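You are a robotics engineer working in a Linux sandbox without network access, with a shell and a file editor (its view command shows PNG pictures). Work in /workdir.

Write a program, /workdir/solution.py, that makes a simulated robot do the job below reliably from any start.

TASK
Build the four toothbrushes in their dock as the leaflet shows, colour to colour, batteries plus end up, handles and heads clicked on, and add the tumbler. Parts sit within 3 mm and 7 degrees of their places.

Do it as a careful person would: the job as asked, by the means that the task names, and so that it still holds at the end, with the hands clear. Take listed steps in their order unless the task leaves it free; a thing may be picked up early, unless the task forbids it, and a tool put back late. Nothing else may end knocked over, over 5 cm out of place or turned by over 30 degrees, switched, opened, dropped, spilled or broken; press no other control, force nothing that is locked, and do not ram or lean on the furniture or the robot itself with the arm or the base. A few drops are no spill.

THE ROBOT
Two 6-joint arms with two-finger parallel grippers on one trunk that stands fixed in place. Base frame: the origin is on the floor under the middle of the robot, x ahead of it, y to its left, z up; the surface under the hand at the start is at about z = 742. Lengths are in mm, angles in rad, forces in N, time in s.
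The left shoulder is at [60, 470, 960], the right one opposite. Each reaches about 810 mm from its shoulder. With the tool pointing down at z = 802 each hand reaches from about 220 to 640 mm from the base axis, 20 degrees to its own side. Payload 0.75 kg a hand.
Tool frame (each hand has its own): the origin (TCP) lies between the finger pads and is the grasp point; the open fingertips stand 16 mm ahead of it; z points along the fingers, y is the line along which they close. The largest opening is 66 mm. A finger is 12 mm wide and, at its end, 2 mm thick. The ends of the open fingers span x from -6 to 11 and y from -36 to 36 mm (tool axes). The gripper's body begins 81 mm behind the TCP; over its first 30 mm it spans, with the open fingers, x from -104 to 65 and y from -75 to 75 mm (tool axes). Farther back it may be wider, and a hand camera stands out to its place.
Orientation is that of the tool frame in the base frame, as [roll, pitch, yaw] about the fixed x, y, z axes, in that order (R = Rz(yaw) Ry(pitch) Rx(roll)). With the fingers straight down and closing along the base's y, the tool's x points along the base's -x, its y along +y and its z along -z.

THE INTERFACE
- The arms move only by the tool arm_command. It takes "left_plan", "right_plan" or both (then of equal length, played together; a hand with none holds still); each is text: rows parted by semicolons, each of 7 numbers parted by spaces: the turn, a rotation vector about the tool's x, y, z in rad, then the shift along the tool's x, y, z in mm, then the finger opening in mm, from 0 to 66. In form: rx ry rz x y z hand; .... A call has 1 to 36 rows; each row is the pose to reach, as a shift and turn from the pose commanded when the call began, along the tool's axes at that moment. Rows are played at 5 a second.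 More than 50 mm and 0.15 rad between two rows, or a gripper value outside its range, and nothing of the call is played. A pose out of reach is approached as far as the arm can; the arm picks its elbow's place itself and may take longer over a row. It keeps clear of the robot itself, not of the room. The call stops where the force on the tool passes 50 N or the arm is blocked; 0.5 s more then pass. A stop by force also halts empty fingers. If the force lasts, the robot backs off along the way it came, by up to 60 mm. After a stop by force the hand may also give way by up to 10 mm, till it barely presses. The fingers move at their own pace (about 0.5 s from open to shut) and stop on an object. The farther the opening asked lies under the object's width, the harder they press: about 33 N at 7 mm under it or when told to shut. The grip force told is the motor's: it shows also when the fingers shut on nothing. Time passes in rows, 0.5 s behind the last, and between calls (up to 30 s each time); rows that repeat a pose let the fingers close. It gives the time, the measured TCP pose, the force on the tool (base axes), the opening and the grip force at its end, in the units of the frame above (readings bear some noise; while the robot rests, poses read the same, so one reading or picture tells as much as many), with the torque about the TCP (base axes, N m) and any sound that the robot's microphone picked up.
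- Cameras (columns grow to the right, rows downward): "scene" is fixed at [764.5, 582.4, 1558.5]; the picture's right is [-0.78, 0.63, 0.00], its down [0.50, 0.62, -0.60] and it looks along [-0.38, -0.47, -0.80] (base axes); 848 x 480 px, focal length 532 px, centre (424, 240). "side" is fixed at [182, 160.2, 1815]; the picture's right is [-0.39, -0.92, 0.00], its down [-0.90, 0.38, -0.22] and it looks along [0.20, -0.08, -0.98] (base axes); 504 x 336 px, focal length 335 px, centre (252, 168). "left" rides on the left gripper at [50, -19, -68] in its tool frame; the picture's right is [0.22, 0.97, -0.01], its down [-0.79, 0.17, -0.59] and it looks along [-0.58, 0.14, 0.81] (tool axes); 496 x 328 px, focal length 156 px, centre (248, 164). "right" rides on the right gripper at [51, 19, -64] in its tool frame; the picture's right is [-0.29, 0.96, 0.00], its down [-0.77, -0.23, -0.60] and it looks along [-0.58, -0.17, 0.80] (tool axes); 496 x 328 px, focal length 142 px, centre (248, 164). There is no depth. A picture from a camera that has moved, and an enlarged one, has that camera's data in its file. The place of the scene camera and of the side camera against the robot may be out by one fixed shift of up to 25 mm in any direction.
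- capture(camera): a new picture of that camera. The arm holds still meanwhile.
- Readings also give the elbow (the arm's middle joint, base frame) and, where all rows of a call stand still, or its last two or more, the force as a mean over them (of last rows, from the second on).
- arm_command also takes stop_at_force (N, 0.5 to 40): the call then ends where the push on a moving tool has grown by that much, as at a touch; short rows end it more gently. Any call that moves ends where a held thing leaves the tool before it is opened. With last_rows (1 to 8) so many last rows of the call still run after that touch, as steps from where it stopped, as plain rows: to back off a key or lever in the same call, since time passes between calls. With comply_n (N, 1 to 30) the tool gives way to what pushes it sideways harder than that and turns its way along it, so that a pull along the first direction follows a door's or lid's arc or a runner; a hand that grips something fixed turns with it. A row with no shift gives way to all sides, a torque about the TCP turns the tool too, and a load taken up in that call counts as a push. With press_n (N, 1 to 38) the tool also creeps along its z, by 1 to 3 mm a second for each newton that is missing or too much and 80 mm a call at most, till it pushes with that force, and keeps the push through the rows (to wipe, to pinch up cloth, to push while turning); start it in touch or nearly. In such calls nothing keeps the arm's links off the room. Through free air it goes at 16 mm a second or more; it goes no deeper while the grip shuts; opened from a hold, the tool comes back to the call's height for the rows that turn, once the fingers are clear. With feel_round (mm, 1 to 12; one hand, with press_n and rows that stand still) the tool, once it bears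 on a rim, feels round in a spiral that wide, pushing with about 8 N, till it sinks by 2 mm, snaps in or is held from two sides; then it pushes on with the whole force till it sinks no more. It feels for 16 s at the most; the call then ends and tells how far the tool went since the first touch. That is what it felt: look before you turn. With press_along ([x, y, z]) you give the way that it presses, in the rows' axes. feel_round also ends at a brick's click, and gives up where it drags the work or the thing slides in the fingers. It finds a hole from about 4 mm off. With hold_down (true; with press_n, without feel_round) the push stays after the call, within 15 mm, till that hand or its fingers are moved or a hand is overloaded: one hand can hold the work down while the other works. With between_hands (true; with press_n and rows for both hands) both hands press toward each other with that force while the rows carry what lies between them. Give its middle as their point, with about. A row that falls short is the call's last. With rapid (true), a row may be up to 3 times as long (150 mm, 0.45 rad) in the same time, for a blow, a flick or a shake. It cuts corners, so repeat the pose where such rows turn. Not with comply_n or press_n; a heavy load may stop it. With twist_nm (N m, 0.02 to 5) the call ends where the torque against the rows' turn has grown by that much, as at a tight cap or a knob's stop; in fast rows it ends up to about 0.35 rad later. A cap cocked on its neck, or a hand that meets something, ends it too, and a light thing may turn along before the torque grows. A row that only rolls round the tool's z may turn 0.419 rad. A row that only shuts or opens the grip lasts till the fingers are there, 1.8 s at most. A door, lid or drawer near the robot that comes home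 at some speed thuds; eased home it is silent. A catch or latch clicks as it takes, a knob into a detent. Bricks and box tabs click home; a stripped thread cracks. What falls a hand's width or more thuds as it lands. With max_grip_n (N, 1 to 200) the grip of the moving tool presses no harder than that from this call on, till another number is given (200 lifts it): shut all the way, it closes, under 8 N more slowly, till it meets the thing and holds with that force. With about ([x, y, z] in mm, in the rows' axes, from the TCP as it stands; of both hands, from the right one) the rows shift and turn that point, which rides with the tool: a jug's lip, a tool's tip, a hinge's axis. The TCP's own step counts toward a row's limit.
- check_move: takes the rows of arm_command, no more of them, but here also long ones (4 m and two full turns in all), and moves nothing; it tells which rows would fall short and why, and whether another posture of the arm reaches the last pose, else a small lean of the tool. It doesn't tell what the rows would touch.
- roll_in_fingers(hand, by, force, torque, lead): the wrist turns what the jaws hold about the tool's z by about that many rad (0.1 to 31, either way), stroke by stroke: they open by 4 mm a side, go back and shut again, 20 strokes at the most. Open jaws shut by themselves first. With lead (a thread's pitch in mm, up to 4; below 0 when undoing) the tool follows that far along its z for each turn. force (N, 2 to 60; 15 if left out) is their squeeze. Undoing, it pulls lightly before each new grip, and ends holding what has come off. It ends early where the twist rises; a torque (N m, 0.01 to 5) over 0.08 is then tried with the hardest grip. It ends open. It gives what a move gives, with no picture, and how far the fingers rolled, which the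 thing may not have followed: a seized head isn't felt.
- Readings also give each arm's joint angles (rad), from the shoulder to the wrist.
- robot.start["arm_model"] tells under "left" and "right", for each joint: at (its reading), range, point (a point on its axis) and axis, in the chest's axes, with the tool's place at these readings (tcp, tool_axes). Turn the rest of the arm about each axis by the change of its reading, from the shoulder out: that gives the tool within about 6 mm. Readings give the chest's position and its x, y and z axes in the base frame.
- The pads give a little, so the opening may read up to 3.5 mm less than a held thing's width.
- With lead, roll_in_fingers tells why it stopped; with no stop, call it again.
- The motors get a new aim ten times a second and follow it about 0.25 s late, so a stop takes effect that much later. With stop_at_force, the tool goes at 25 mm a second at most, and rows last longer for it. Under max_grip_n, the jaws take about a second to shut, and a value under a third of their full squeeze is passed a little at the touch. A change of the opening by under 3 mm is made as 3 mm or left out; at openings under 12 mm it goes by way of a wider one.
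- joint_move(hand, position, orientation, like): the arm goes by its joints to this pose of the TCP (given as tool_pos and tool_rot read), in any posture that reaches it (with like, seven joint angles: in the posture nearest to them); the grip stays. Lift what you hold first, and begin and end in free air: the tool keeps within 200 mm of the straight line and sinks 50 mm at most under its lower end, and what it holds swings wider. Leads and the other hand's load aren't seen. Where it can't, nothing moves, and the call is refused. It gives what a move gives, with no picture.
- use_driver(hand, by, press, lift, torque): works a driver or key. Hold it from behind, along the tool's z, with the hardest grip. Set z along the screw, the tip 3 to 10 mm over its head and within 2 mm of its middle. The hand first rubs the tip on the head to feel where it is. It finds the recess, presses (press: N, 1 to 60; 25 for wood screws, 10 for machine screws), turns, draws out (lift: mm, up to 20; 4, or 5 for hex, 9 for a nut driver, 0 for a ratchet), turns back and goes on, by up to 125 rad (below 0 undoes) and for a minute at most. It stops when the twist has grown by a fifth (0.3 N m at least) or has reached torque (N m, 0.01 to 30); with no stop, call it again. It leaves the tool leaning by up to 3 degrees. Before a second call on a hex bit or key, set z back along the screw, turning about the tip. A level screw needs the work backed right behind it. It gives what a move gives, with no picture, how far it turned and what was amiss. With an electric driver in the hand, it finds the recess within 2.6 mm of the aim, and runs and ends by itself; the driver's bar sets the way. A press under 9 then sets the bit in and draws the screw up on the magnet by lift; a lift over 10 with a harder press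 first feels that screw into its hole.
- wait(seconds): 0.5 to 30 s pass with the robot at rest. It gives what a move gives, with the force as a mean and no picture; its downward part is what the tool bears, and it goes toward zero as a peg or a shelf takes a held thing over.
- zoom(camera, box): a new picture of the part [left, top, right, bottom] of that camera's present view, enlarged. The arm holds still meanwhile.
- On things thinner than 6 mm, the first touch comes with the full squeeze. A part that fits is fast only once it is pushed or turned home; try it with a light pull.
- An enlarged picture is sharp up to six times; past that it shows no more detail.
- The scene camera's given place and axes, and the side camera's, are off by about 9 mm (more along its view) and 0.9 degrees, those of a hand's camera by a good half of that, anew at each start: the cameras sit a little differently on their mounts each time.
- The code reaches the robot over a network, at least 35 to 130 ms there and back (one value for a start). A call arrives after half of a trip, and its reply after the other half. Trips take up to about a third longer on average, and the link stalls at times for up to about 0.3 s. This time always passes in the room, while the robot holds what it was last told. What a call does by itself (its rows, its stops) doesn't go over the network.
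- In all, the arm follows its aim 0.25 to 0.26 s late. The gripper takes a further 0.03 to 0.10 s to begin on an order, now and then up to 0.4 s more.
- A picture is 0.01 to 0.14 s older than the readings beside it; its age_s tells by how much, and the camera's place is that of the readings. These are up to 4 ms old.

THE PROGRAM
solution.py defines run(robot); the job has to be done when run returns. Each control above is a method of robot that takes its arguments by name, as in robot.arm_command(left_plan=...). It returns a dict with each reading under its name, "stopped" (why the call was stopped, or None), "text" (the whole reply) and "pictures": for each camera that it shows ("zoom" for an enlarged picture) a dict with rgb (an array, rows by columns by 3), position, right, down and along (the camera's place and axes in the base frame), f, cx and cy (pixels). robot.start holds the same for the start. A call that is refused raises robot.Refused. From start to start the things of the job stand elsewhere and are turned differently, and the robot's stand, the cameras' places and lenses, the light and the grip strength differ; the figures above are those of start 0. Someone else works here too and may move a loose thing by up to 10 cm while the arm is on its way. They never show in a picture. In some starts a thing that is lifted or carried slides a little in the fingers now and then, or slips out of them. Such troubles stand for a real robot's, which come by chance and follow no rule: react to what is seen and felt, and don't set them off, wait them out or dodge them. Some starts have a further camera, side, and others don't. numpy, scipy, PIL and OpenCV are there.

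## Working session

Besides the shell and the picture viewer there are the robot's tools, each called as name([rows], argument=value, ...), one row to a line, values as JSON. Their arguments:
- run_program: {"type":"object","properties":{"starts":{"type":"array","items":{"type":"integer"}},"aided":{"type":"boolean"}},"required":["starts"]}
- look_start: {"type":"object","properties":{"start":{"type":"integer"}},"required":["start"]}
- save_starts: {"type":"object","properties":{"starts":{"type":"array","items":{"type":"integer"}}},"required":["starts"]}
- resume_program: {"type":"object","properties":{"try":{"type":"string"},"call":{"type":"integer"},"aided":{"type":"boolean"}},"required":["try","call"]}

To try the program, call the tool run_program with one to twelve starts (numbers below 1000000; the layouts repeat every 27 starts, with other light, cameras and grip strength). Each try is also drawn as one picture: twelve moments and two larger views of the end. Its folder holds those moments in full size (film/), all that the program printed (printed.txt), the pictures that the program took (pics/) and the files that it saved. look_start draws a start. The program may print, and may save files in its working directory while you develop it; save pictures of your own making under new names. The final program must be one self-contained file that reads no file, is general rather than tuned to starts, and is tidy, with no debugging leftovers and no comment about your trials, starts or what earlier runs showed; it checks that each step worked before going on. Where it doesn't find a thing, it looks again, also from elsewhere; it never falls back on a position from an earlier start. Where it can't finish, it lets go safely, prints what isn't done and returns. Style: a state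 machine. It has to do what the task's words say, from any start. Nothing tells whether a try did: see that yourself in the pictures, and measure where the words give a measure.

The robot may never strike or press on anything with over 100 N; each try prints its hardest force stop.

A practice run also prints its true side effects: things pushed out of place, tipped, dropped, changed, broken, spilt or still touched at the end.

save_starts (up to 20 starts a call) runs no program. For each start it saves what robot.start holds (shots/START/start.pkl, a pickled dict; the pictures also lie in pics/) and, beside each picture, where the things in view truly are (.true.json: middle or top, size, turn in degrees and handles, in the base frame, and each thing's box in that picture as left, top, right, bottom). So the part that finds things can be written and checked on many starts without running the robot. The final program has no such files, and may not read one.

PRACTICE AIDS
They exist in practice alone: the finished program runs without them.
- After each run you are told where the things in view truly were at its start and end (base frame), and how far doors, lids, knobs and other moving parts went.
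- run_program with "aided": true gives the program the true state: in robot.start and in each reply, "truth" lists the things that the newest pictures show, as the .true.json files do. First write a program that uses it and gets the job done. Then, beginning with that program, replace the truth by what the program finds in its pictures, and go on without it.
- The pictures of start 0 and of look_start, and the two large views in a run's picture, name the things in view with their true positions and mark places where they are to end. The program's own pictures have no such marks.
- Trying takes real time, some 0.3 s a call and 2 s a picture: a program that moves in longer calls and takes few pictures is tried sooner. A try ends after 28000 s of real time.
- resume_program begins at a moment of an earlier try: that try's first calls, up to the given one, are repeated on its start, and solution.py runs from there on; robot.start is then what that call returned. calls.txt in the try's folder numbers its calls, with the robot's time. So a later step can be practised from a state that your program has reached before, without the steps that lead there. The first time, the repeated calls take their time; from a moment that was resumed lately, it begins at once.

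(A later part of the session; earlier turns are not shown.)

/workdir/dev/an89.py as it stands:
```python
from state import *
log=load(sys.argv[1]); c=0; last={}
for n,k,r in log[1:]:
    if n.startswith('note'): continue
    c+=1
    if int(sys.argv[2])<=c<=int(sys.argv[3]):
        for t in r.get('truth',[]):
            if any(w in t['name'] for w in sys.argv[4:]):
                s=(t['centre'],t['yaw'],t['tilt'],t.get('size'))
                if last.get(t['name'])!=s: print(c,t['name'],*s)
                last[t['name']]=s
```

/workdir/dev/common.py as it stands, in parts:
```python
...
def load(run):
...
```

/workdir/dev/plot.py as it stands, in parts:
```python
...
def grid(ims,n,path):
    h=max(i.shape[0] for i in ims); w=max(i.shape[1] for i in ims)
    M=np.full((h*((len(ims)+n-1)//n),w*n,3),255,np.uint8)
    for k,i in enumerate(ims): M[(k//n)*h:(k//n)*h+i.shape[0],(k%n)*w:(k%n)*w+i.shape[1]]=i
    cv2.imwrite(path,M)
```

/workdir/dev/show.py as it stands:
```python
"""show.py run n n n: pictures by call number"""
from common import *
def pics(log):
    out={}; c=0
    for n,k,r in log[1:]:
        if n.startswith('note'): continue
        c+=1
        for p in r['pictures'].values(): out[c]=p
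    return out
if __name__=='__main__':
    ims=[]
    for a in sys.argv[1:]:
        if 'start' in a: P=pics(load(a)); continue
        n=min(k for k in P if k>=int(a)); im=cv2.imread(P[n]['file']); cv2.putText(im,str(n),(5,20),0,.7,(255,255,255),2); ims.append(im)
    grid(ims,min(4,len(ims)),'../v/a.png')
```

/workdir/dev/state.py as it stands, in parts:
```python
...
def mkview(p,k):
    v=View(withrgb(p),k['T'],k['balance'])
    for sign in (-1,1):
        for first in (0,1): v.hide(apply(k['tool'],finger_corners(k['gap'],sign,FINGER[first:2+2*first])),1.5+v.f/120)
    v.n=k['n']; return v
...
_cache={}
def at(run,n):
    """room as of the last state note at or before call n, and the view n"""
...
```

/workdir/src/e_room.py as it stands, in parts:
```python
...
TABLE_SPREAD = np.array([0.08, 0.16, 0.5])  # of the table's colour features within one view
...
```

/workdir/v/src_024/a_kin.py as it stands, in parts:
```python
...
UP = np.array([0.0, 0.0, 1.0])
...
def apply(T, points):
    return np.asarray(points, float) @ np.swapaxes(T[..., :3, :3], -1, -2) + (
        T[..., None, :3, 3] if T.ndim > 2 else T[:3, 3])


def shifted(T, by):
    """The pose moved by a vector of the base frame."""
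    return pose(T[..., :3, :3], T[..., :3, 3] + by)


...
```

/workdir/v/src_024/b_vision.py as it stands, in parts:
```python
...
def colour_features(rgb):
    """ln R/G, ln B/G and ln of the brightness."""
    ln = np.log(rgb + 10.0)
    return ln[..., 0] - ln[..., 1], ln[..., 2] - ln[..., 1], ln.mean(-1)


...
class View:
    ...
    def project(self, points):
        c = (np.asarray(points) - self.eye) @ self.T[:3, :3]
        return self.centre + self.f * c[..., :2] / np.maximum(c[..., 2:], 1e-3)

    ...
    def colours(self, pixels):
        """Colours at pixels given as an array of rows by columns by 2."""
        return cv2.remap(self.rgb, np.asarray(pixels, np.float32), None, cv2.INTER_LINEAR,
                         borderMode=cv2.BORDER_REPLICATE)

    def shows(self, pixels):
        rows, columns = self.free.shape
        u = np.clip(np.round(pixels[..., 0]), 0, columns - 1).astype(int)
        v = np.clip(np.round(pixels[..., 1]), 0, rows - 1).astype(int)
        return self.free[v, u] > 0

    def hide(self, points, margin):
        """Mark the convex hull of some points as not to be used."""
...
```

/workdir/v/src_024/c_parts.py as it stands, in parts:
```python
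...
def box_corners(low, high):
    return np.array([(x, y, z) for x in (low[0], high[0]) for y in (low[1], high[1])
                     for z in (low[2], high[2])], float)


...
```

run_program(starts=[22,29,56,14], aided=true)

```text
start 22: the program ran to its end; ended at 1362 s after 894 calls; force stops 0; side effects: none; picture: runs/026_start22/film.png
truly, at the start (base frame, mm): toothbrush dock middle [438.0, 25.0, 754.0], turned -20.0 degrees; orange battery barrel middle [569.0, 186.0, 759.0], turned -177.0 degrees; battery middle [376.0, 200.0, 761.0], turned -49.0 degrees; green battery barrel middle [567.0, 399.0, 759.0], turned 106.0 degrees; battery middle [322.0, 330.0, 761.0], turned -148.0 degrees; purple battery barrel middle [292.0, 161.0, 759.0], turned -51.0 degrees; battery middle [279.0, 316.0, 761.0], turned 71.0 degrees; blue battery barrel middle [272.0, 414.0, 759.0], turned -148.0 degrees; battery middle [413.0, -132.0, 761.0], turned 2.0 degrees; rinsing tumbler middle [493.0, 126.0, 773.0], turned 136.0 degrees; orange motor handle middle [482.0, -496.0, 749.0], turned 132.0 degrees; orange brush head middle [302.0, -283.0, 783.0], turned -91.0 degrees; green motor handle middle [415.0, -311.0, 749.0], turned 100.0 degrees; green brush head middle [320.0, -236.0, 783.0], turned -123.0 degrees; purple motor handle middle [654.0, -347.0, 749.0], turned -110.0 degrees; purple brush head middle [319.0, -135.0, 783.0], turned -90.0 degrees
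truly, at the end (base frame, mm): toothbrush dock middle [438.0, 25.0, 754.0], turned -20.0 degrees; orange battery barrel middle [342.0, 58.0, 773.0], turned -138.0 degrees; green battery barrel middle [388.0, 43.0, 773.0], turned 51.0 degrees; battery middle [388.0, 43.0, 784.0], turned -67.0 degrees; purple battery barrel middle [433.0, 27.0, 773.0], turned 24.0 degrees; battery middle [342.0, 58.0, 784.0], turned -55.0 degrees; blue battery barrel middle [479.0, 10.0, 773.0], turned -88.0 degrees; rinsing tumbler middle [532.0, -8.0, 788.0], turned 15.0 degrees; orange motor handle middle [342.0, 58.0, 831.0], turned -157.0 degrees; orange brush head middle [342.0, 57.0, 892.0], turned -22.0 degrees; green motor handle middle [388.0, 43.0, 831.0], turned -142.0 degrees; green brush head middle [387.0, 41.0, 892.0], turned -21.0 degrees; purple motor handle middle [433.0, 27.0, 831.0], turned -150.0 degrees; purple brush head middle [433.0, 25.0, 893.0], turned -21.0 degrees; blue motor handle middle [479.0, 10.0, 831.0], turned -90.0 degrees; blue brush head middle [478.0, 9.0, 893.0], turned -20.0 degrees
Setback: the orange barrel is no longer where it was
Setback: the orange barrel is not seen where it was
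Setback: the green head sticks to its peg
Setback: the green head sticks to its peg
All four toothbrushes and the tumbler are in the dock.

start 29: the program ran to its end; ended at 1127 s after 750 calls; force stops 0; side effects: none; picture: runs/026_start29/film.png
truly, at the start (base frame, mm): toothbrush dock middle [402.0, 121.0, 755.0], turned -170.0 degrees; orange battery barrel middle [226.0, 470.0, 759.0], turned -132.0 degrees; battery middle [202.0, 571.0, 762.0], turned 111.0 degrees; green battery barrel middle [565.0, 477.0, 759.0], turned 7.0 degrees; battery middle [548.0, 214.0, 762.0], turned 160.0 degrees; purple battery barrel middle [401.0, 263.0, 759.0], turned 73.0 degrees; battery middle [283.0, 296.0, 762.0], turned 58.0 degrees; blue battery barrel middle [448.0, 200.0, 759.0], turned 47.0 degrees; battery middle [257.0, 180.0, 762.0], turned -126.0 degrees; rinsing tumbler middle [280.0, 346.0, 774.0], turned -166.0 degrees; orange motor handle middle [464.0, -130.0, 749.0], turned 6.0 degrees; orange brush head middle [314.0, -191.0, 784.0], turned -92.0 degrees; green motor handle middle [535.0, 4.0, 750.0], turned -3.0 degrees; green brush head middle [317.0, -89.0, 784.0], turned -92.0 degrees; purple motor handle middle [480.0, 261.0, 750.0], turned 128.0 degrees; purple brush head middle [315.0, -140.0, 784.0], turned -92.0 degrees
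truly, at the end (base frame, mm): toothbrush dock middle [402.0, 121.0, 755.0], turned -170.0 degrees; orange battery barrel middle [501.0, 140.0, 774.0], turned -90.0 degrees; battery middle [501.0, 140.0, 784.0], turned -143.0 degrees; green battery barrel middle [454.0, 131.0, 774.0], turned 78.0 degrees; battery middle [360.0, 113.0, 784.0], turned -177.0 degrees; purple battery barrel middle [407.0, 122.0, 774.0], turned 92.0 degrees; battery middle [454.0, 130.0, 784.0], turned -44.0 degrees; blue battery barrel middle [360.0, 113.0, 774.0], turned 65.0 degrees; battery middle [407.0, 122.0, 784.0], turned -80.0 degrees; rinsing tumbler middle [305.0, 103.0, 788.0], turned 25.0 degrees; orange motor handle middle [501.0, 140.0, 831.0], turned -28.0 degrees; orange brush head middle [501.0, 141.0, 892.0], turned -169.0 degrees; green motor handle middle [454.0, 131.0, 831.0], turned 98.0 degrees; green brush head middle [454.0, 133.0, 892.0], turned -171.0 degrees; purple motor handle middle [407.0, 122.0, 831.0], turned 61.0 degrees; purple brush head middle [407.0, 123.0, 892.0], turned -169.0 degrees
All four toothbrushes and the tumbler are in the dock.

start 56: the program ran to its end; ended at 1162 s after 733 calls; force stops 0; side effects: none; picture: runs/026_start56/film.png
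truly, at the start (base frame, mm): toothbrush dock middle [402.0, 121.0, 755.0], turned -170.0 degrees; orange battery barrel middle [226.0, 470.0, 759.0], turned -132.0 degrees; battery middle [202.0, 571.0, 762.0], turned 111.0 degrees; green battery barrel middle [565.0, 477.0, 759.0], turned 7.0 degrees; battery middle [548.0, 214.0, 762.0], turned 160.0 degrees; purple battery barrel middle [401.0, 263.0, 759.0], turned 73.0 degrees; battery middle [283.0, 296.0, 762.0], turned 58.0 degrees; blue battery barrel middle [448.0, 200.0, 759.0], turned 47.0 degrees; battery middle [257.0, 180.0, 762.0], turned -126.0 degrees; rinsing tumbler middle [287.0, 346.0, 774.0], turned -162.0 degrees; orange motor handle middle [453.0, -129.0, 750.0], turned 16.0 degrees; orange brush head middle [314.0, -191.0, 784.0], turned -92.0 degrees; green motor handle middle [535.0, 5.0, 750.0], turned -3.0 degrees; green brush head middle [317.0, -89.0, 784.0], turned -92.0 degrees; purple motor handle middle [479.0, 261.0, 750.0], turned 128.0 degrees; purple brush head middle [315.0, -140.0, 784.0], turned -92.0 degrees
truly, at the end (base frame, mm): toothbrush dock middle [402.0, 121.0, 755.0], turned -170.0 degrees; orange battery barrel middle [502.0, 140.0, 774.0], turned -93.0 degrees; battery middle [502.0, 141.0, 784.0], turned -134.0 degrees; green battery barrel middle [454.0, 131.0, 774.0], turned 75.0 degrees; battery middle [360.0, 114.0, 784.0], turned 173.0 degrees; purple battery barrel middle [407.0, 123.0, 774.0], turned 83.0 degrees; battery middle [454.0, 131.0, 784.0], turned -46.0 degrees; blue battery barrel middle [360.0, 113.0, 774.0], turned 70.0 degrees; battery middle [407.0, 123.0, 784.0], turned -76.0 degrees; rinsing tumbler middle [305.0, 103.0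, 788.0], turned 27.0 degrees; orange motor handle middle [502.0, 140.0, 831.0], turned -84.0 degrees; orange brush head middle [501.0, 141.0, 892.0], turned -169.0 degrees; green motor handle middle [454.0, 131.0, 831.0], turned 98.0 degrees; green brush head middle [454.0, 133.0, 892.0], turned -171.0 degrees; purple motor handle middle [407.0, 123.0, 831.0], turned 59.0 degrees; purple brush head middle [407.0, 124.0, 892.0], turned -169.0 degrees
All four toothbrushes and the tumbler are in the dock.

start 14: the program ran to its end; ended at 1188 s after 791 calls; force stops 0; side effects: none; picture: runs/026_start14/film.png
truly, at the start (base frame, mm): toothbrush dock middle [348.0, 173.0, 754.0], turned -79.0 degrees; orange battery barrel middle [184.0, 615.0, 759.0], turned -153.0 degrees; battery middle [388.0, 659.0, 762.0], turned -108.0 degrees; green battery barrel middle [571.0, 230.0, 759.0], turned -96.0 degrees; battery middle [282.0, 126.0, 762.0], turned -177.0 degrees; purple battery barrel middle [318.0, 560.0, 759.0], turned -32.0 degrees; battery middle [234.0, 199.0, 762.0], turned -139.0 degrees; blue battery barrel middle [492.0, 191.0, 759.0], turned -61.0 degrees; battery middle [369.0, 364.0, 762.0], turned 178.0 degrees; rinsing tumbler middle [444.0, 244.0, 775.0], turned -77.0 degrees; orange motor handle middle [489.0, -27.0, 748.0], turned -100.0 degrees; orange brush head middle [267.0, -100.0, 785.0], turned -66.0 degrees; green motor handle middle [454.0, -252.0, 748.0], turned 164.0 degrees; green brush head middle [263.0, -70.0, 785.0], turned -61.0 degrees; purple motor handle middle [385.0, -57.0, 748.0], turned -3.0 degrees; purple brush head middle [249.0, 8.0, 785.0], turned -40.0 degrees
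truly, at the end (base frame, mm): toothbrush dock middle [348.0, 173.0, 754.0], turned -79.0 degrees; orange battery barrel middle [326.0, 284.0, 776.0], turned 161.0 degrees; battery middle [326.0, 284.0, 787.0], turned -161.0 degrees; green battery barrel middle [337.0, 232.0, 776.0], turned 171.0 degrees; battery middle [347.0, 179.0, 787.0], turned -132.0 degrees; purple battery barrel middle [347.0, 179.0, 776.0], turned 99.0 degrees; battery middle [359.0, 126.0, 787.0], turned -34.0 degrees; blue battery barrel middle [358.0, 126.0, 776.0], turned 140.0 degrees; battery middle [337.0, 232.0, 787.0], turned 151.0 degrees; rinsing tumbler middle [371.0, 64.0, 792.0], turned 67.0 degrees; orange motor handle middle [326.0, 284.0, 840.0], turned 75.0 degrees; orange brush head middle [324.0, 284.0, 909.0], turned -81.0 degrees; green motor handle middle [337.0, 232.0, 840.0], turned -112.0 degrees; green brush head middle [335.0, 232.0, 909.0], turned -80.0 degrees; purple motor handle middle [347.0, 179.0, 840.0], turned -166.0 degrees; purple brush head middle [345.0, 179.0, 909.0], turned -80.0 degrees
Setback: the purple barrel is no longer where it was
Setback: the purple barrel is not seen where it was
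Setback: the left arm stopped: out of reach
All four toothbrushes and the tumbler are in the dock.
```

```bash
cd /workdir && grep -h "rack" runs/026*/trace.txt | tr '\n' ' '; echo; grep -n -B9 -A2 "sticks" runs/026_start22/trace.txt | cut -c1-150; grep -n -B8 -A8 "out of reach" runs/026_start14/trace.txt | cut -c1-150
```

```text
[591]   rack 1509 0.03 [633]   rack 1542 0.00 [677]   rack 1460 0.00 [718]   rack 1362 0.00 [593]   rack 1184 0.02 [657]   rack 732 0.03 [694]   rack 670 0.41 [713]   rack 679 0.32 [799]   rack 489 0.00 [538]   rack 1536 0.03 [577]   rack 1547 0.03 [614]   rack 1502 0.00 [662]   rack 1480 0.01 [528]   rack 1565 0.00 [568]   rack 1139 0.04 [605]   rack 1600 0.08 [643]   rack 1637 0.01 
513-[680] STATE locate green head
514-[683]   close green head 0.97 162 0.97 [ 0.05 -0.15  0.57] -121.34
515-[684]   close orange head 0.90 151 0.90 [ 0.69 -0.9   0.43] -90.98
516-[685] STATE take green head
517-[685] plan green head end 0 side 1 grip (2, 52) lateral 0.00 cost 6.26 3.49 direct 6.26
518-[688]   close green head 0.98 122 0.98 [-0.17 -0.22 -0.2 ] -122.21
519-[690]   settle 0 [ 0.04  0.08 -0.12]
520-[691]   shut 8.30 8.94
521-[694]   rack 670 0.41
522:[697] SETBACK the green head sticks to its peg
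523-[697] STATE recover green head
524-[698] STATE choose green head
--
530-[703] scan 0 [ 194. -184.  757.] [('head', 0.0), ('head', 0.0), ('head', 0.0), ('head', 0.0)]
531-[703] scan 0 [ 193. -201.  757.] [('head', 0.0), ('head', 0.0), ('head', 0.22), ('head', 0.24)]
532-[703] scan 0 [ 317. -229.  757.] [('head', 0.02), ('head', 0.0), ('head', 0.04), ('head', 0.0)]
533-[704] STATE take green head
534-[704] plan green head end 0 side 1 grip (2, 52) lateral 0.00 cost 6.25 3.49 direct 6.25
535-[707]   close green head 0.99 143 0.99 [ 0.24 -1.04 -0.41] -120.71
536-[709]   settle 0 [ 0.65 -0.17  0.48]
537-[710]   shut 8.30 8.94
538-[713]   rack 679 0.32
539:[716] SETBACK the green head sticks to its peg
540-[716] STATE recover green head
541-[717] STATE choose green head
145-[205]   see dock 0.95 371 [ 0.46 -0.12  0.29  0.02 -0.    0.26]
146-[206]   close green barrel 0.92 93 0.00 [0.35 0.03 0.78] -109.86
147-[206]   offset green barrel [  0.04   0.35   0.78  -0.43  -0.32 -30.63] False [  0.1   0.5   0.3   0.  252. ]
148-[206] STATE choose green barrel
149-[206] STATE locate orange barrel
150-[208]   close orange barrel 1.00 140 1.00 [ 0.87 -1.3   0.74] -2.23
151-[209] STATE take orange barrel
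152-[209] plan orange barrel end 0 side 0 grip (0, 24) lateral 0.01 cost 5.39 4.68 direct 5.39
153:[212] SETBACK the left arm stopped: out of reach
154-[212] STATE recover orange barrel
155-[216] STATE choose orange barrel
156-[216] STATE locate orange barrel
157-[218]   close orange barrel 0.98 136 0.98 [-1.44  0.34 -0.58] -4.79
158-[219] STATE take orange barrel
159-[219] plan orange barrel end 0 side 0 grip (0, 36) lateral -0.01 cost 5.83 4.85 direct 5.83
160-[223]   close orange barrel 1.00 140 1.00 [2.36 0.35 0.67] -2.96
161-[225]   settle 0 [-0.52 -0.06 -0.34]
```

```bash
cd /workdir/dev && python an89.py 026_start22 560 810 head | cut -c1-100 | grep -v purple | head -40; python show.py 026_start22 688 694 707 713
```

```text
560 orange brush head [302.0, -283.0, 783.0] -91.0 0 [13.0, 16.0, 67.0]
560 green brush head [320.0, -236.0, 783.0] -123.0 0 [13.0, 16.0, 67.0]
590 orange brush head [301.0, -283.0, 783.0] -91.0 0 [13.0, 16.0, 67.0]
590 green brush head [319.0, -236.0, 783.0] -123.0 0 [13.0, 16.0, 67.0]
691 orange brush head [259.0, -324.0, 745.0] -69.0 87 [13.0, 16.0, 67.0]
691 green brush head [319.0, -236.0, 783.0] -122.0 4 [13.0, 16.0, 67.0]
692 orange brush head [259.0, -325.0, 745.0] -70.0 86 [13.0, 16.0, 67.0]
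692 green brush head [319.0, -236.0, 787.0] -122.0 4 [13.0, 16.0, 67.0]
693 green brush head [318.0, -237.0, 841.0] -121.0 3 [13.0, 16.0, 67.0]
695 green brush head [319.0, -236.0, 784.0] -121.0 4 [13.0, 16.0, 67.0]
696 green brush head [317.0, -233.0, 783.0] -121.0 3 [13.0, 16.0, 67.0]
697 green brush head [318.0, -235.0, 783.0] -121.0 0 [13.0, 16.0, 67.0]
710 green brush head [319.0, -235.0, 783.0] -121.0 4 [13.0, 16.0, 67.0]
711 green brush head [319.0, -234.0, 787.0] -121.0 3 [13.0, 16.0, 67.0]
712 green brush head [318.0, -235.0, 841.0] -120.0 2 [13.0, 16.0, 67.0]
714 green brush head [319.0, -235.0, 784.0] -120.0 4 [13.0, 16.0, 67.0]
715 green brush head [316.0, -233.0, 783.0] -120.0 3 [13.0, 16.0, 67.0]
716 green brush head [317.0, -234.0, 783.0] -119.0 0 [13.0, 16.0, 67.0]
733 orange brush head [258.0, -324.0, 745.0] -70.0 86 [13.0, 16.0, 67.0]
734 orange brush head [260.0, -324.0, 802.0] -70.0 87 [13.0, 16.0, 67.0]
736 orange brush head [259.0, -324.0, 802.0] -70.0 87 [13.0, 16.0, 67.0]
737 orange brush head [275.0, -16.0, 800.0] 179.0 88 [13.0, 16.0, 67.0]
738 orange brush head [276.0, -17.0, 765.0] 180.0 88 [13.0, 16.0, 67.0]
740 orange brush head [275.0, -16.0, 748.0] 179.0 88 [13.0, 16.0, 67.0]
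741 orange brush head [276.0, -13.0, 745.0] 180.0 86 [13.0, 16.0, 67.0]
755 orange brush head [277.0, -15.0, 747.0] 180.0 87 [13.0, 16.0, 67.0]
756 orange brush head [280.0, -16.0, 804.0] 180.0 87 [13.0, 16.0, 67.0]
759 orange brush head [341.0, 56.0, 960.0] -24.0 1 [13.0, 16.0, 67.0]
760 orange brush head [341.0, 57.0, 951.0] -24.0 1 [13.0, 16.0, 67.0]
762 orange brush head [340.0, 58.0, 917.0] -24.0 1 [13.0, 16.0, 67.0]
765 orange brush head [341.0, 58.0, 910.0] -24.0 0 [13.0, 16.0, 67.0]
766 orange brush head [341.0, 57.0, 904.0] -22.0 1 [13.0, 16.0, 67.0]
767 orange brush head [341.0, 56.0, 902.0] -22.0 1 [13.0, 16.0, 67.0]
768 orange brush head [341.0, 57.0, 898.0] -22.0 1 [13.0, 16.0, 67.0]
769 orange brush head [341.0, 57.0, 898.0] -22.0 0 [13.0, 16.0, 67.0]
770 orange brush head [341.0, 57.0, 898.0] -22.0 1 [13.0, 16.0, 67.0]
773 orange brush head [341.0, 56.0, 897.0] -22.0 1 [13.0, 16.0, 67.0]
774 orange brush head [342.0, 56.0, 896.0] -22.0 1 [13.0, 16.0, 67.0]
775 orange brush head [342.0, 56.0, 896.0] -22.0 0 [13.0, 16.0, 67.0]
776 orange brush head [341.0, 57.0, 892.0] -22.0 0 [13.0, 16.0, 67.0]
```

View /workdir/v/a.png

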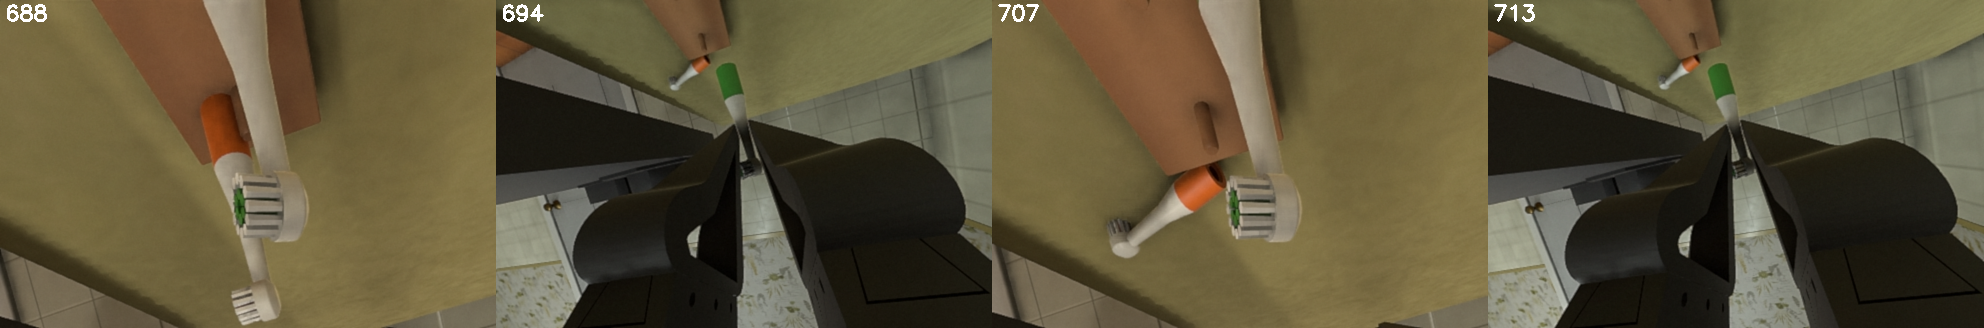

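```bash
cd /workdir/dev && cat > an95.py <<'EOF'
from state import *
import state
run='026_start22'; ims=[]
for a,b in ((688,694),(707,713)):
    room,before=at(run,a); T=room.part.T; V=state._cache[run][2]; after=mkview(*V[b])
    around=T[:3,3]+[(x,y,0) for x in range(-60,61,2) for y in range(-60,61,2)]
    shown=True;F=[]
    for v,X in ((before,T),(after,shifted(T,57*UP))):
        v.hide(apply(X,box_corners((-13,-13,-4),(13,13,72))),0); px=v.project(around); shown&=v.shows(px); c=v.colours(px[None])[0]; F.append(np.c_[colour_features(c)])
        ims.append(cv2.resize((c*v.shows(px)[:,None]).reshape(61,61,3)[:,:,::-1].clip(0,255).astype('u1'),None,fx=6,fy=6,interpolation=0))
    D=(F[1]-F[0])[shown]; print(np.median(D,0),(abs(D)>TABLE_SPREAD).mean(0),before.eye,after.eye)
grid(ims,4,'../v/a.png')
EOF
python an95.py; cd ..; cat > solution.py <<'EOF'
def run(robot):
    def tell(r):
        r = robot.capture(camera="scene")
        print([(t["name"], t.get("middle"), t.get("tilt")) for t in r["truth"] if "orange brush" in t["name"] or "green brush" in t["name"]])
    r = robot.arm_command(right_plan="0 0 0 0 0 0 0; 0 0 0 0 0 0 0", max_grip_n=6); print(r["time"], r["right_finger_gap"], r["right_grasp_force"]); tell(r)
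    r = robot.arm_command(right_plan="0 0 0 0 0 0 0; 0 0 0 0 0 0 0", max_grip_n=200); print(r["time"], r["right_finger_gap"], r["right_grasp_force"]); tell(r)
EOF
sed -n 688,693p runs/026_start22/calls.txt | cut -c1-150; cat dev/an89.py
```

```text
[-0.07  0.05 -0.08] [0.39 0.   0.  ] [ 342.52 -149.73  857.49] [ 343.74 -148.95  855.99]
[-0.08  0.04 -0.01] [0.32 0.   0.  ] [ 341.92 -147.96  858.29] [ 340.56 -146.3   855.25]
688 1006.5 s zoom
689 1008.1 s arm_command
690 1010.2 s arm_command
691 1011.4 s arm_command
692 1012.8 s arm_command
693 1015.2 s arm_command
from state import *
log=load(sys.argv[1]); c=0; last={}
for n,k,r in log[1:]:
    if n.startswith('note'): continue
    c+=1
    if int(sys.argv[2])<=c<=int(sys.argv[3]):
        for t in r.get('truth',[]):
            if any(w in t['name'] for w in sys.argv[4:]):
                s=(t['centre'],t['yaw'],t['tilt'],t.get('size'))
                if last.get(t['name'])!=s: print(c,t['name'],*s)
                last[t['name']]=s
```

View /workdir/v/a.png

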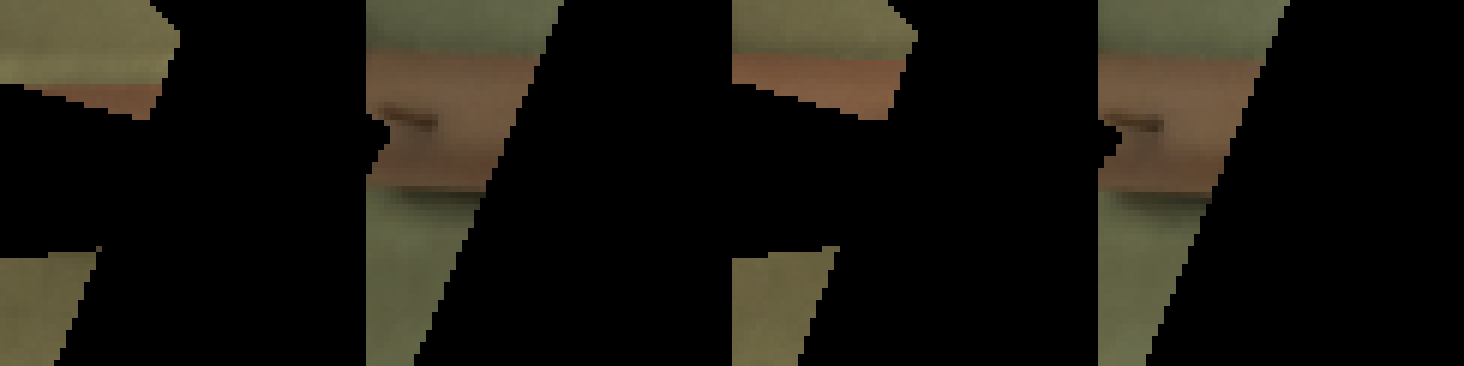

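```bash
cd /workdir && sed -i 's/t.get("middle")/t.get("centre")/' solution.py
```

```text
(no output)
```

resume_program(try="026_start22", call=690, aided=true)

```text
start 22: the program ran to its end; ended at 1014 s after 4 calls; force stops 0; side effects: brush head green is still touched; picture: runs/027_start22/film.png
truly, at the start (base frame, mm): toothbrush dock middle [438.0, 25.0, 754.0], turned -20.0 degrees; orange battery barrel middle [569.0, 186.0, 759.0], turned -177.0 degrees; battery middle [376.0, 200.0, 761.0], turned -49.0 degrees; green battery barrel middle [567.0, 399.0, 759.0], turned 106.0 degrees; battery middle [322.0, 330.0, 761.0], turned -148.0 degrees; purple battery barrel middle [292.0, 161.0, 759.0], turned -51.0 degrees; battery middle [279.0, 316.0, 761.0], turned 71.0 degrees; blue battery barrel middle [272.0, 414.0, 759.0], turned -148.0 degrees; battery middle [413.0, -132.0, 761.0], turned 2.0 degrees; rinsing tumbler middle [493.0, 126.0, 773.0], turned 136.0 degrees; orange motor handle middle [482.0, -496.0, 749.0], turned 132.0 degrees; orange brush head middle [302.0, -283.0, 783.0], turned -91.0 degrees; green motor handle middle [415.0, -311.0, 749.0], turned 100.0 degrees; green brush head middle [320.0, -236.0, 783.0], turned -123.0 degrees; purple motor handle middle [654.0, -347.0, 749.0], turned -110.0 degrees; purple brush head middle [319.0, -135.0, 783.0], turned -90.0 degrees
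truly, at the end (base frame, mm): toothbrush dock middle [438.0, 25.0, 754.0], turned -20.0 degrees; orange battery barrel middle [343.0, 59.0, 773.0], turned -139.0 degrees; battery middle [433.0, 27.0, 784.0], turned 6.0 degrees; green battery barrel middle [388.0, 43.0, 773.0], turned 50.0 degrees; battery middle [388.0, 43.0, 784.0], turned -68.0 degrees; purple battery barrel middle [433.0, 27.0, 773.0], turned 24.0 degrees; battery middle [342.0, 59.0, 784.0], turned -55.0 degrees; blue battery barrel middle [479.0, 10.0, 773.0], turned -88.0 degrees; battery middle [479.0, 10.0, 784.0], turned -41.0 degrees; rinsing tumbler middle [493.0, 126.0, 773.0], turned 136.0 degrees; orange motor handle middle [343.0, 59.0, 831.0], turned -157.0 degrees; orange brush head middle [301.0, -283.0, 783.0], turned -91.0 degrees; green motor handle middle [388.0, 43.0, 831.0], turned -143.0 degrees; green brush head middle [319.0, -236.0, 783.0], turned -122.0 degrees; purple motor handle middle [433.0, 27.0, 831.0], turned -150.0 degrees; purple brush head middle [433.0, 25.0, 892.0], turned -21.0 degrees
1012.4 9.1 6.0
[('orange brush head', [301.0, -283.0, 783.0], 0), ('green brush head', [319.0, -236.0, 783.0], 3)]
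1013.5 9.1 6.4
[('orange brush head', [301.0, -283.0, 783.0], 0), ('green brush head', [319.0, -236.0, 783.0], 3)]
```

```bash
cd /workdir && cat > solution.py <<'EOF'
def run(robot):
    def go(o, f, z=0):
        r = robot.arm_command(right_plan=f"0 0 0 0 0 {z} {o}; 0 0 0 0 0 {z} {o}", max_grip_n=f); print(o, f, r["time"], r["right_finger_gap"], r["right_grasp_force"])
        r = robot.capture(camera="scene")
        print([(t["centre"], t.get("tilt")) for t in r["truth"] if "orange brush" in t["name"] or "green brush" in t["name"]])
    go(4.5, 6); go(0, 200); go(0, 200)
EOF
```

```text
(no output)
```

resume_program(try="026_start22", call=690, aided=true)

```text
start 22: the program ran to its end; ended at 1019 s after 6 calls; force stops 0; side effects: brush head green is still touched; picture: runs/028_start22/film.png
truly, at the start (base frame, mm): toothbrush dock middle [438.0, 25.0, 754.0], turned -20.0 degrees; orange battery barrel middle [569.0, 186.0, 759.0], turned -177.0 degrees; battery middle [376.0, 200.0, 761.0], turned -49.0 degrees; green battery barrel middle [567.0, 399.0, 759.0], turned 106.0 degrees; battery middle [322.0, 330.0, 761.0], turned -148.0 degrees; purple battery barrel middle [292.0, 161.0, 759.0], turned -51.0 degrees; battery middle [279.0, 316.0, 761.0], turned 71.0 degrees; blue battery barrel middle [272.0, 414.0, 759.0], turned -148.0 degrees; battery middle [413.0, -132.0, 761.0], turned 2.0 degrees; rinsing tumbler middle [493.0, 126.0, 773.0], turned 136.0 degrees; orange motor handle middle [482.0, -496.0, 749.0], turned 132.0 degrees; orange brush head middle [302.0, -283.0, 783.0], turned -91.0 degrees; green motor handle middle [415.0, -311.0, 749.0], turned 100.0 degrees; green brush head middle [320.0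, -236.0, 783.0], turned -123.0 degrees; purple motor handle middle [654.0, -347.0, 749.0], turned -110.0 degrees; purple brush head middle [319.0, -135.0, 783.0], turned -90.0 degrees
truly, at the end (base frame, mm): toothbrush dock middle [438.0, 25.0, 754.0], turned -20.0 degrees; orange battery barrel middle [343.0, 59.0, 773.0], turned -139.0 degrees; green battery barrel middle [388.0, 43.0, 773.0], turned 50.0 degrees; purple battery barrel middle [433.0, 27.0, 773.0], turned 24.0 degrees; blue battery barrel middle [479.0, 10.0, 773.0], turned -88.0 degrees; rinsing tumbler middle [493.0, 126.0, 773.0], turned 136.0 degrees; orange motor handle middle [343.0, 59.0, 831.0], turned -157.0 degrees; orange brush head middle [301.0, -283.0, 783.0], turned -91.0 degrees; green motor handle middle [388.0, 43.0, 831.0], turned -143.0 degrees; green brush head middle [319.0, -236.0, 783.0], turned -122.0 degrees; purple motor handle middle [433.0, 27.0, 831.0], turned -150.0 degrees; purple brush head middle [433.0, 25.0, 892.0], turned -21.0 degrees; blue motor handle middle [479.0, 10.0, 831.0], turned -90.0 degrees; blue brush head middle [478.0, 8.0, 893.0], turned -20.0 degrees; peg board middle [311.0, -212.0, 751.0], turned -90.0 degrees; battery block middle [467.0, 362.0, 747.0], turned -91.0 degrees
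4.5 6 1012.4 9.1 6.0
[([301.0, -283.0, 783.0], 0), ([319.0, -236.0, 783.0], 3)]
0 200 1018.2 9.1 6.4
[([301.0, -283.0, 783.0], 0), ([319.0, -236.0, 783.0], 3)]
0 200 1019.3 9.1 6.4
[([301.0, -283.0, 783.0], 0), ([319.0, -236.0, 783.0], 3)]
```

```bash
cd /workdir && sed -i 's/    go(4.5, 6).*/    go(0, 6); go(0, 20); go(0, 60); go(0, 199); go(0, 200)/' solution.py
```

```text
(no output)
```

resume_program(try="026_start22", call=690, aided=true)

```text
start 22: the program ran to its end; ended at 1017 s after 10 calls; force stops 0; side effects: brush head green is still touched; picture: runs/029_start22/film.png
truly, at the start (base frame, mm): toothbrush dock middle [438.0, 25.0, 754.0], turned -20.0 degrees; orange battery barrel middle [569.0, 186.0, 759.0], turned -177.0 degrees; battery middle [376.0, 200.0, 761.0], turned -49.0 degrees; green battery barrel middle [567.0, 399.0, 759.0], turned 106.0 degrees; battery middle [322.0, 330.0, 761.0], turned -148.0 degrees; purple battery barrel middle [292.0, 161.0, 759.0], turned -51.0 degrees; battery middle [279.0, 316.0, 761.0], turned 71.0 degrees; blue battery barrel middle [272.0, 414.0, 759.0], turned -148.0 degrees; battery middle [413.0, -132.0, 761.0], turned 2.0 degrees; rinsing tumbler middle [493.0, 126.0, 773.0], turned 136.0 degrees; orange motor handle middle [482.0, -496.0, 749.0], turned 132.0 degrees; orange brush head middle [302.0, -283.0, 783.0], turned -91.0 degrees; green motor handle middle [415.0, -311.0, 749.0], turned 100.0 degrees; green brush head middle [320.0, -236.0, 783.0], turned -123.0 degrees; purple motor handle middle [654.0, -347.0, 749.0], turned -110.0 degrees; purple brush head middle [319.0, -135.0, 783.0], turned -90.0 degrees
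truly, at the end (base frame, mm): toothbrush dock middle [438.0, 25.0, 754.0], turned -20.0 degrees; orange battery barrel middle [343.0, 59.0, 773.0], turned -139.0 degrees; green battery barrel middle [388.0, 43.0, 773.0], turned 50.0 degrees; purple battery barrel middle [433.0, 27.0, 773.0], turned 24.0 degrees; blue battery barrel middle [479.0, 10.0, 773.0], turned -88.0 degrees; rinsing tumbler middle [493.0, 126.0, 773.0], turned 136.0 degrees; orange motor handle middle [343.0, 59.0, 831.0], turned -157.0 degrees; orange brush head middle [301.0, -283.0, 783.0], turned -91.0 degrees; green motor handle middle [388.0, 43.0, 831.0], turned -143.0 degrees; green brush head middle [319.0, -236.0, 783.0], turned -122.0 degrees; purple motor handle middle [433.0, 27.0, 831.0], turned -150.0 degrees; purple brush head middle [433.0, 25.0, 892.0], turned -21.0 degrees; blue motor handle middle [479.0, 10.0, 831.0], turned -90.0 degrees; blue brush head middle [478.0, 8.0, 893.0], turned -20.0 degrees; peg board middle [311.0, -212.0, 751.0], turned -90.0 degrees; battery block middle [467.0, 362.0, 747.0], turned -91.0 degrees
0 6 1012.4 9.1 6.0
[([301.0, -283.0, 783.0], 0), ([319.0, -236.0, 783.0], 3)]
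0 20 1013.5 8.6 19.6
[([301.0, -283.0, 783.0], 0), ([319.0, -236.0, 783.0], 3)]
0 60 1014.5 8.6 19.2
[([301.0, -283.0, 783.0], 0), ([319.0, -236.0, 783.0], 3)]
0 199 1015.5 8.6 18.7
[([301.0, -283.0, 783.0], 0), ([319.0, -236.0, 783.0], 3)]
0 200 1016.6 8.6 18.9
[([301.0, -283.0, 783.0], 0), ([319.0, -236.0, 783.0], 3)]
```

```bash
cd /workdir && sed -i 's/    go(0, 6).*/    go(0, 6); go(0, 32); go(28, 200); go(0, 6); go(0, 40); go(28, 200); go(0, 6); go(0, 28); go(28, 200); go(0, 32); go(28, 200); go(0, 60)/' solution.py; cd dev; python - <<'EOF'
from common import *
for d in sorted(glob.glob('/workdir/runs/01[5-8]*')+glob.glob('/workdir/runs/02[1456]*')):
    try: log=pickle.load(open(d+'/log.pkl','rb'))
    except: continue
    F=[(r[s+'_grasp_force'],r[s+'_finger_gap']) for n,k,r in log[1:] if n=='arm_command' and k.get('max_grip_n')==200 for s in ('left','right') if s+'_plan' in k and k[s+'_plan'].endswith(' 0.0')]
    F=np.array(F); print(d[-12:],int(np.median(F[F[:,1]>12,0])),int(F[:,0].min()),end=' | ')
EOF
```

```text
/015_start10 33 32 | /015_start11 24 23 | /015_start12 33 32 | /015_start13 24 23 | /015_start29 33 32 | /015_start30 21 20 | s/015_start8 27 27 | s/015_start9 32 31 | s/016_start0 33 24 | s/016_start1 24 16 | /016_start29 32 22 | s/016_start4 33 22 | /017_start13 23 23 | /017_start29 32 32 | /017_start31 33 32 | /017_start32 33 32 | /017_start33 33 32 | /017_start34 32 32 | /017_start35 33 32 | /017_start36 20 20 | /017_start37 21 21 | /017_start38 26 26 | /017_start39 22 22 | /017_start40 33 32 | /018_start34 33 32 | /018_start35 33 32 | /018_start38 27 26 | /018_start54 33 32 | /018_start55 31 24 | /018_start56 30 29 | /018_start57 31 30 | /018_start58 30 30 | /018_start59 32 32 | /018_start60 32 32 | /018_start61 32 32 | /018_start62 32 32 |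 /021_start14 33 32 | /021_start16 33 32 | /021_start17 33 32 | /021_start18 33 32 | /021_start22 29 28 | /021_start25 33 32 | /024_start14 33 32 | /024_start16 33 32 | /024_start17 33 32 | /024_start18 33 32 | /024_start19 32 32 | /024_start22 29 28 | /024_start23 33 25 | /024_start25 33 32 | /025_start14 33 32 | /025_start20 29 29 | /025_start22 28 28 | /025_start23 33 32 | /025_start35 33 32 | /025_start54 33 32 | /025_start56 29 29 | /025_start58 31 30 | /026_start14 32 32 | /026_start22 29 28 | /026_start29 33 32 | /026_start56 30 29 | 
```

resume_program(try="026_start22", call=690, aided=true)

```text
start 22: the program ran to its end; ended at 1028 s after 24 calls; force stops 0; side effects: brush head green is still touched; picture: runs/030_start22/film.png
truly, at the start (base frame, mm): toothbrush dock middle [438.0, 25.0, 754.0], turned -20.0 degrees; orange battery barrel middle [569.0, 186.0, 759.0], turned -177.0 degrees; battery middle [376.0, 200.0, 761.0], turned -49.0 degrees; green battery barrel middle [567.0, 399.0, 759.0], turned 106.0 degrees; battery middle [322.0, 330.0, 761.0], turned -148.0 degrees; purple battery barrel middle [292.0, 161.0, 759.0], turned -51.0 degrees; battery middle [279.0, 316.0, 761.0], turned 71.0 degrees; blue battery barrel middle [272.0, 414.0, 759.0], turned -148.0 degrees; battery middle [413.0, -132.0, 761.0], turned 2.0 degrees; rinsing tumbler middle [493.0, 126.0, 773.0], turned 136.0 degrees; orange motor handle middle [482.0, -496.0, 749.0], turned 132.0 degrees; orange brush head middle [302.0, -283.0, 783.0], turned -91.0 degrees; green motor handle middle [415.0, -311.0, 749.0], turned 100.0 degrees; green brush head middle [320.0, -236.0, 783.0], turned -123.0 degrees; purple motor handle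 middle [654.0, -347.0, 749.0], turned -110.0 degrees; purple brush head middle [319.0, -135.0, 783.0], turned -90.0 degrees
truly, at the end (base frame, mm): toothbrush dock middle [438.0, 25.0, 754.0], turned -20.0 degrees; orange battery barrel middle [343.0, 59.0, 773.0], turned -139.0 degrees; green battery barrel middle [388.0, 43.0, 773.0], turned 50.0 degrees; purple battery barrel middle [433.0, 27.0, 773.0], turned 24.0 degrees; blue battery barrel middle [479.0, 10.0, 773.0], turned -88.0 degrees; rinsing tumbler middle [493.0, 126.0, 773.0], turned 136.0 degrees; orange motor handle middle [343.0, 59.0, 831.0], turned -157.0 degrees; orange brush head middle [301.0, -283.0, 783.0], turned -91.0 degrees; green motor handle middle [388.0, 43.0, 831.0], turned -143.0 degrees; green brush head middle [319.0, -236.0, 783.0], turned -131.0 degrees; purple motor handle middle [433.0, 27.0, 831.0], turned -150.0 degrees; purple brush head middle [433.0, 25.0, 892.0], turned -21.0 degrees; blue motor handle middle [479.0, 10.0, 831.0], turned -90.0 degrees; blue brush head middle [478.0, 8.0, 893.0], turned -20.0 degrees; peg board middle [311.0, -212.0, 751.0], turned -90.0 degrees; battery block middle [467.0, 362.0, 747.0], turned -91.0 degrees
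0 6 1012.4 9.1 6.0
[([301.0, -283.0, 783.0], 0), ([319.0, -236.0, 783.0], 3)]
0 32 1013.5 9.1 6.4
[([301.0, -283.0, 783.0], 0), ([319.0, -236.0, 783.0], 3)]
28 200 1014.7 28.1 0.0
[([301.0, -283.0, 783.0], 0), ([318.0, -236.0, 783.0], 0)]
0 6 1016.9 8.6 18.1
[([301.0, -283.0, 783.0], 0), ([319.0, -236.0, 783.0], 2)]
0 40 1018.0 8.6 17.8
[([301.0, -283.0, 783.0], 0), ([319.0, -236.0, 783.0], 2)]
28 200 1019.2 27.6 0.0
[([301.0, -283.0, 783.0], 0), ([318.0, -236.0, 783.0], 1)]
0 6 1021.5 8.6 16.2
[([301.0, -283.0, 783.0], 0), ([319.0, -236.0, 783.0], 2)]
0 28 1022.5 8.6 16.0
[([301.0, -283.0, 783.0], 0), ([319.0, -236.0, 783.0], 2)]
28 200 1023.8 27.8 0.1
[([301.0, -283.0, 783.0], 0), ([317.0, -235.0, 783.0], 2)]
0 32 1025.0 8.3 29.3
[([301.0, -283.0, 783.0], 0), ([319.0, -236.0, 783.0], 3)]
28 200 1026.2 28.3 0.0
[([301.0, -283.0, 783.0], 0), ([319.0, -236.0, 783.0], 1)]
0 60 1027.5 8.3 29.1
[([301.0, -283.0, 783.0], 0), ([319.0, -236.0, 783.0], 3)]
```

```bash
cd /workdir && sed -i 's/    go(0, 6).*/    go(0, 6); go(13, 200); go(0, 200)/' solution.py; cd dev; for r in 024_start22 025_start22; do python an89.py $r 500 900 "orange brush" | head -4 | cut -c1-70; done; python - <<'EOF'
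from common import *
# heads that fell over while not held, in all aided runs
for d in sorted(glob.glob('/workdir/runs/01[5-8]*')+glob.glob('/workdir/runs/02[1456]*')):
    try: log=pickle.load(open(d+'/log.pkl','rb'))
    except: continue
    last={};c=0
    for n,k,r in log[1:]:
        if n.startswith('note'): continue
        c+=1
        for t in r.get('truth',[]):
            if 'head' in t['name'] or 'barrel' in t['name']:
                if last.get(t['name'],99)<10 and t['tilt']>40 and t['centre'][2]<775: print(d[-12:],c,t['name'],n,k.get('max_grip_n'),[r.get(s+'_finger_gap') for s in ('left','right')])
                last[t['name']]=t['tilt']
EOF
```

```text
500 orange brush head [302.0, -283.0, 783.0] -91.0 0 [13.0, 16.0, 67.0
664 orange brush head [301.0, -283.0, 783.0] -91.0 0 [13.0, 16.0, 67.0
666 orange brush head [301.0, -283.0, 783.0] -92.0 0 [13.0, 16.0, 67.0
667 orange brush head [300.0, -283.0, 783.0] -92.0 0 [13.0, 16.0, 67.0
500 orange brush head [302.0, -283.0, 783.0] -91.0 0 [13.0, 16.0, 67.0
558 orange brush head [301.0, -283.0, 783.0] -91.0 0 [13.0, 16.0, 67.0
704 orange brush head [301.0, -283.0, 784.0] -90.0 6 [13.0, 16.0, 67.0
706 orange brush head [301.0, -283.0, 787.0] -90.0 7 [13.0, 16.0, 67.0
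s/016_start4 615 orange brush head arm_command 200 [40.6, 21.3]
/021_start22 654 orange brush head arm_command 200 [26.5, 8.1]
/024_start23 560 purple brush head arm_command None [26.9, 27.6]
/026_start22 691 orange brush head arm_command 200 [26.5, 8.3]
```

resume_program(try="026_start22", call=690, aided=true)

```text
start 22: the program ran to its end; ended at 1015 s after 6 calls; force stops 0; side effects: brush head green is still touched; picture: runs/031_start22/film.png
truly, at the start (base frame, mm): toothbrush dock middle [438.0, 25.0, 754.0], turned -20.0 degrees; orange battery barrel middle [569.0, 186.0, 759.0], turned -177.0 degrees; battery middle [376.0, 200.0, 761.0], turned -49.0 degrees; green battery barrel middle [567.0, 399.0, 759.0], turned 106.0 degrees; battery middle [322.0, 330.0, 761.0], turned -148.0 degrees; purple battery barrel middle [292.0, 161.0, 759.0], turned -51.0 degrees; battery middle [279.0, 316.0, 761.0], turned 71.0 degrees; blue battery barrel middle [272.0, 414.0, 759.0], turned -148.0 degrees; battery middle [413.0, -132.0, 761.0], turned 2.0 degrees; rinsing tumbler middle [493.0, 126.0, 773.0], turned 136.0 degrees; orange motor handle middle [482.0, -496.0, 749.0], turned 132.0 degrees; orange brush head middle [302.0, -283.0, 783.0], turned -91.0 degrees; green motor handle middle [415.0, -311.0, 749.0], turned 100.0 degrees; green brush head middle [320.0, -236.0, 783.0], turned -123.0 degrees; purple motor handle middle [654.0, -347.0, 749.0], turned -110.0 degrees; purple brush head middle [319.0, -135.0, 783.0], turned -90.0 degrees
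truly, at the end (base frame, mm): toothbrush dock middle [438.0, 25.0, 754.0], turned -20.0 degrees; orange battery barrel middle [343.0, 59.0, 773.0], turned -139.0 degrees; green battery barrel middle [388.0, 43.0, 773.0], turned 50.0 degrees; purple battery barrel middle [433.0, 27.0, 773.0], turned 24.0 degrees; blue battery barrel middle [479.0, 10.0, 773.0], turned -88.0 degrees; rinsing tumbler middle [493.0, 126.0, 773.0], turned 136.0 degrees; orange motor handle middle [343.0, 59.0, 831.0], turned -157.0 degrees; orange brush head middle [301.0, -283.0, 783.0], turned -91.0 degrees; green motor handle middle [388.0, 43.0, 831.0], turned -143.0 degrees; green brush head middle [319.0, -236.0, 783.0], turned -127.0 degrees; purple motor handle middle [433.0, 27.0, 831.0], turned -150.0 degrees; purple brush head middle [433.0, 25.0, 892.0], turned -21.0 degrees; blue motor handle middle [479.0, 10.0, 831.0], turned -90.0 degrees; blue brush head middle [478.0, 8.0, 893.0], turned -20.0 degrees; peg board middle [311.0, -212.0, 751.0], turned -90.0 degrees; battery block middle [467.0, 362.0, 747.0], turned -91.0 degrees
0 6 1012.4 9.1 6.0
[([301.0, -283.0, 783.0], 0), ([319.0, -236.0, 783.0], 3)]
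13 200 1013.6 13.0 0.0
[([301.0, -283.0, 783.0], 0), ([318.0, -236.0, 783.0], 1)]
0 200 1014.9 8.3 29.0
[([301.0, -283.0, 783.0], 0), ([319.0, -236.0, 783.0], 2)]
```

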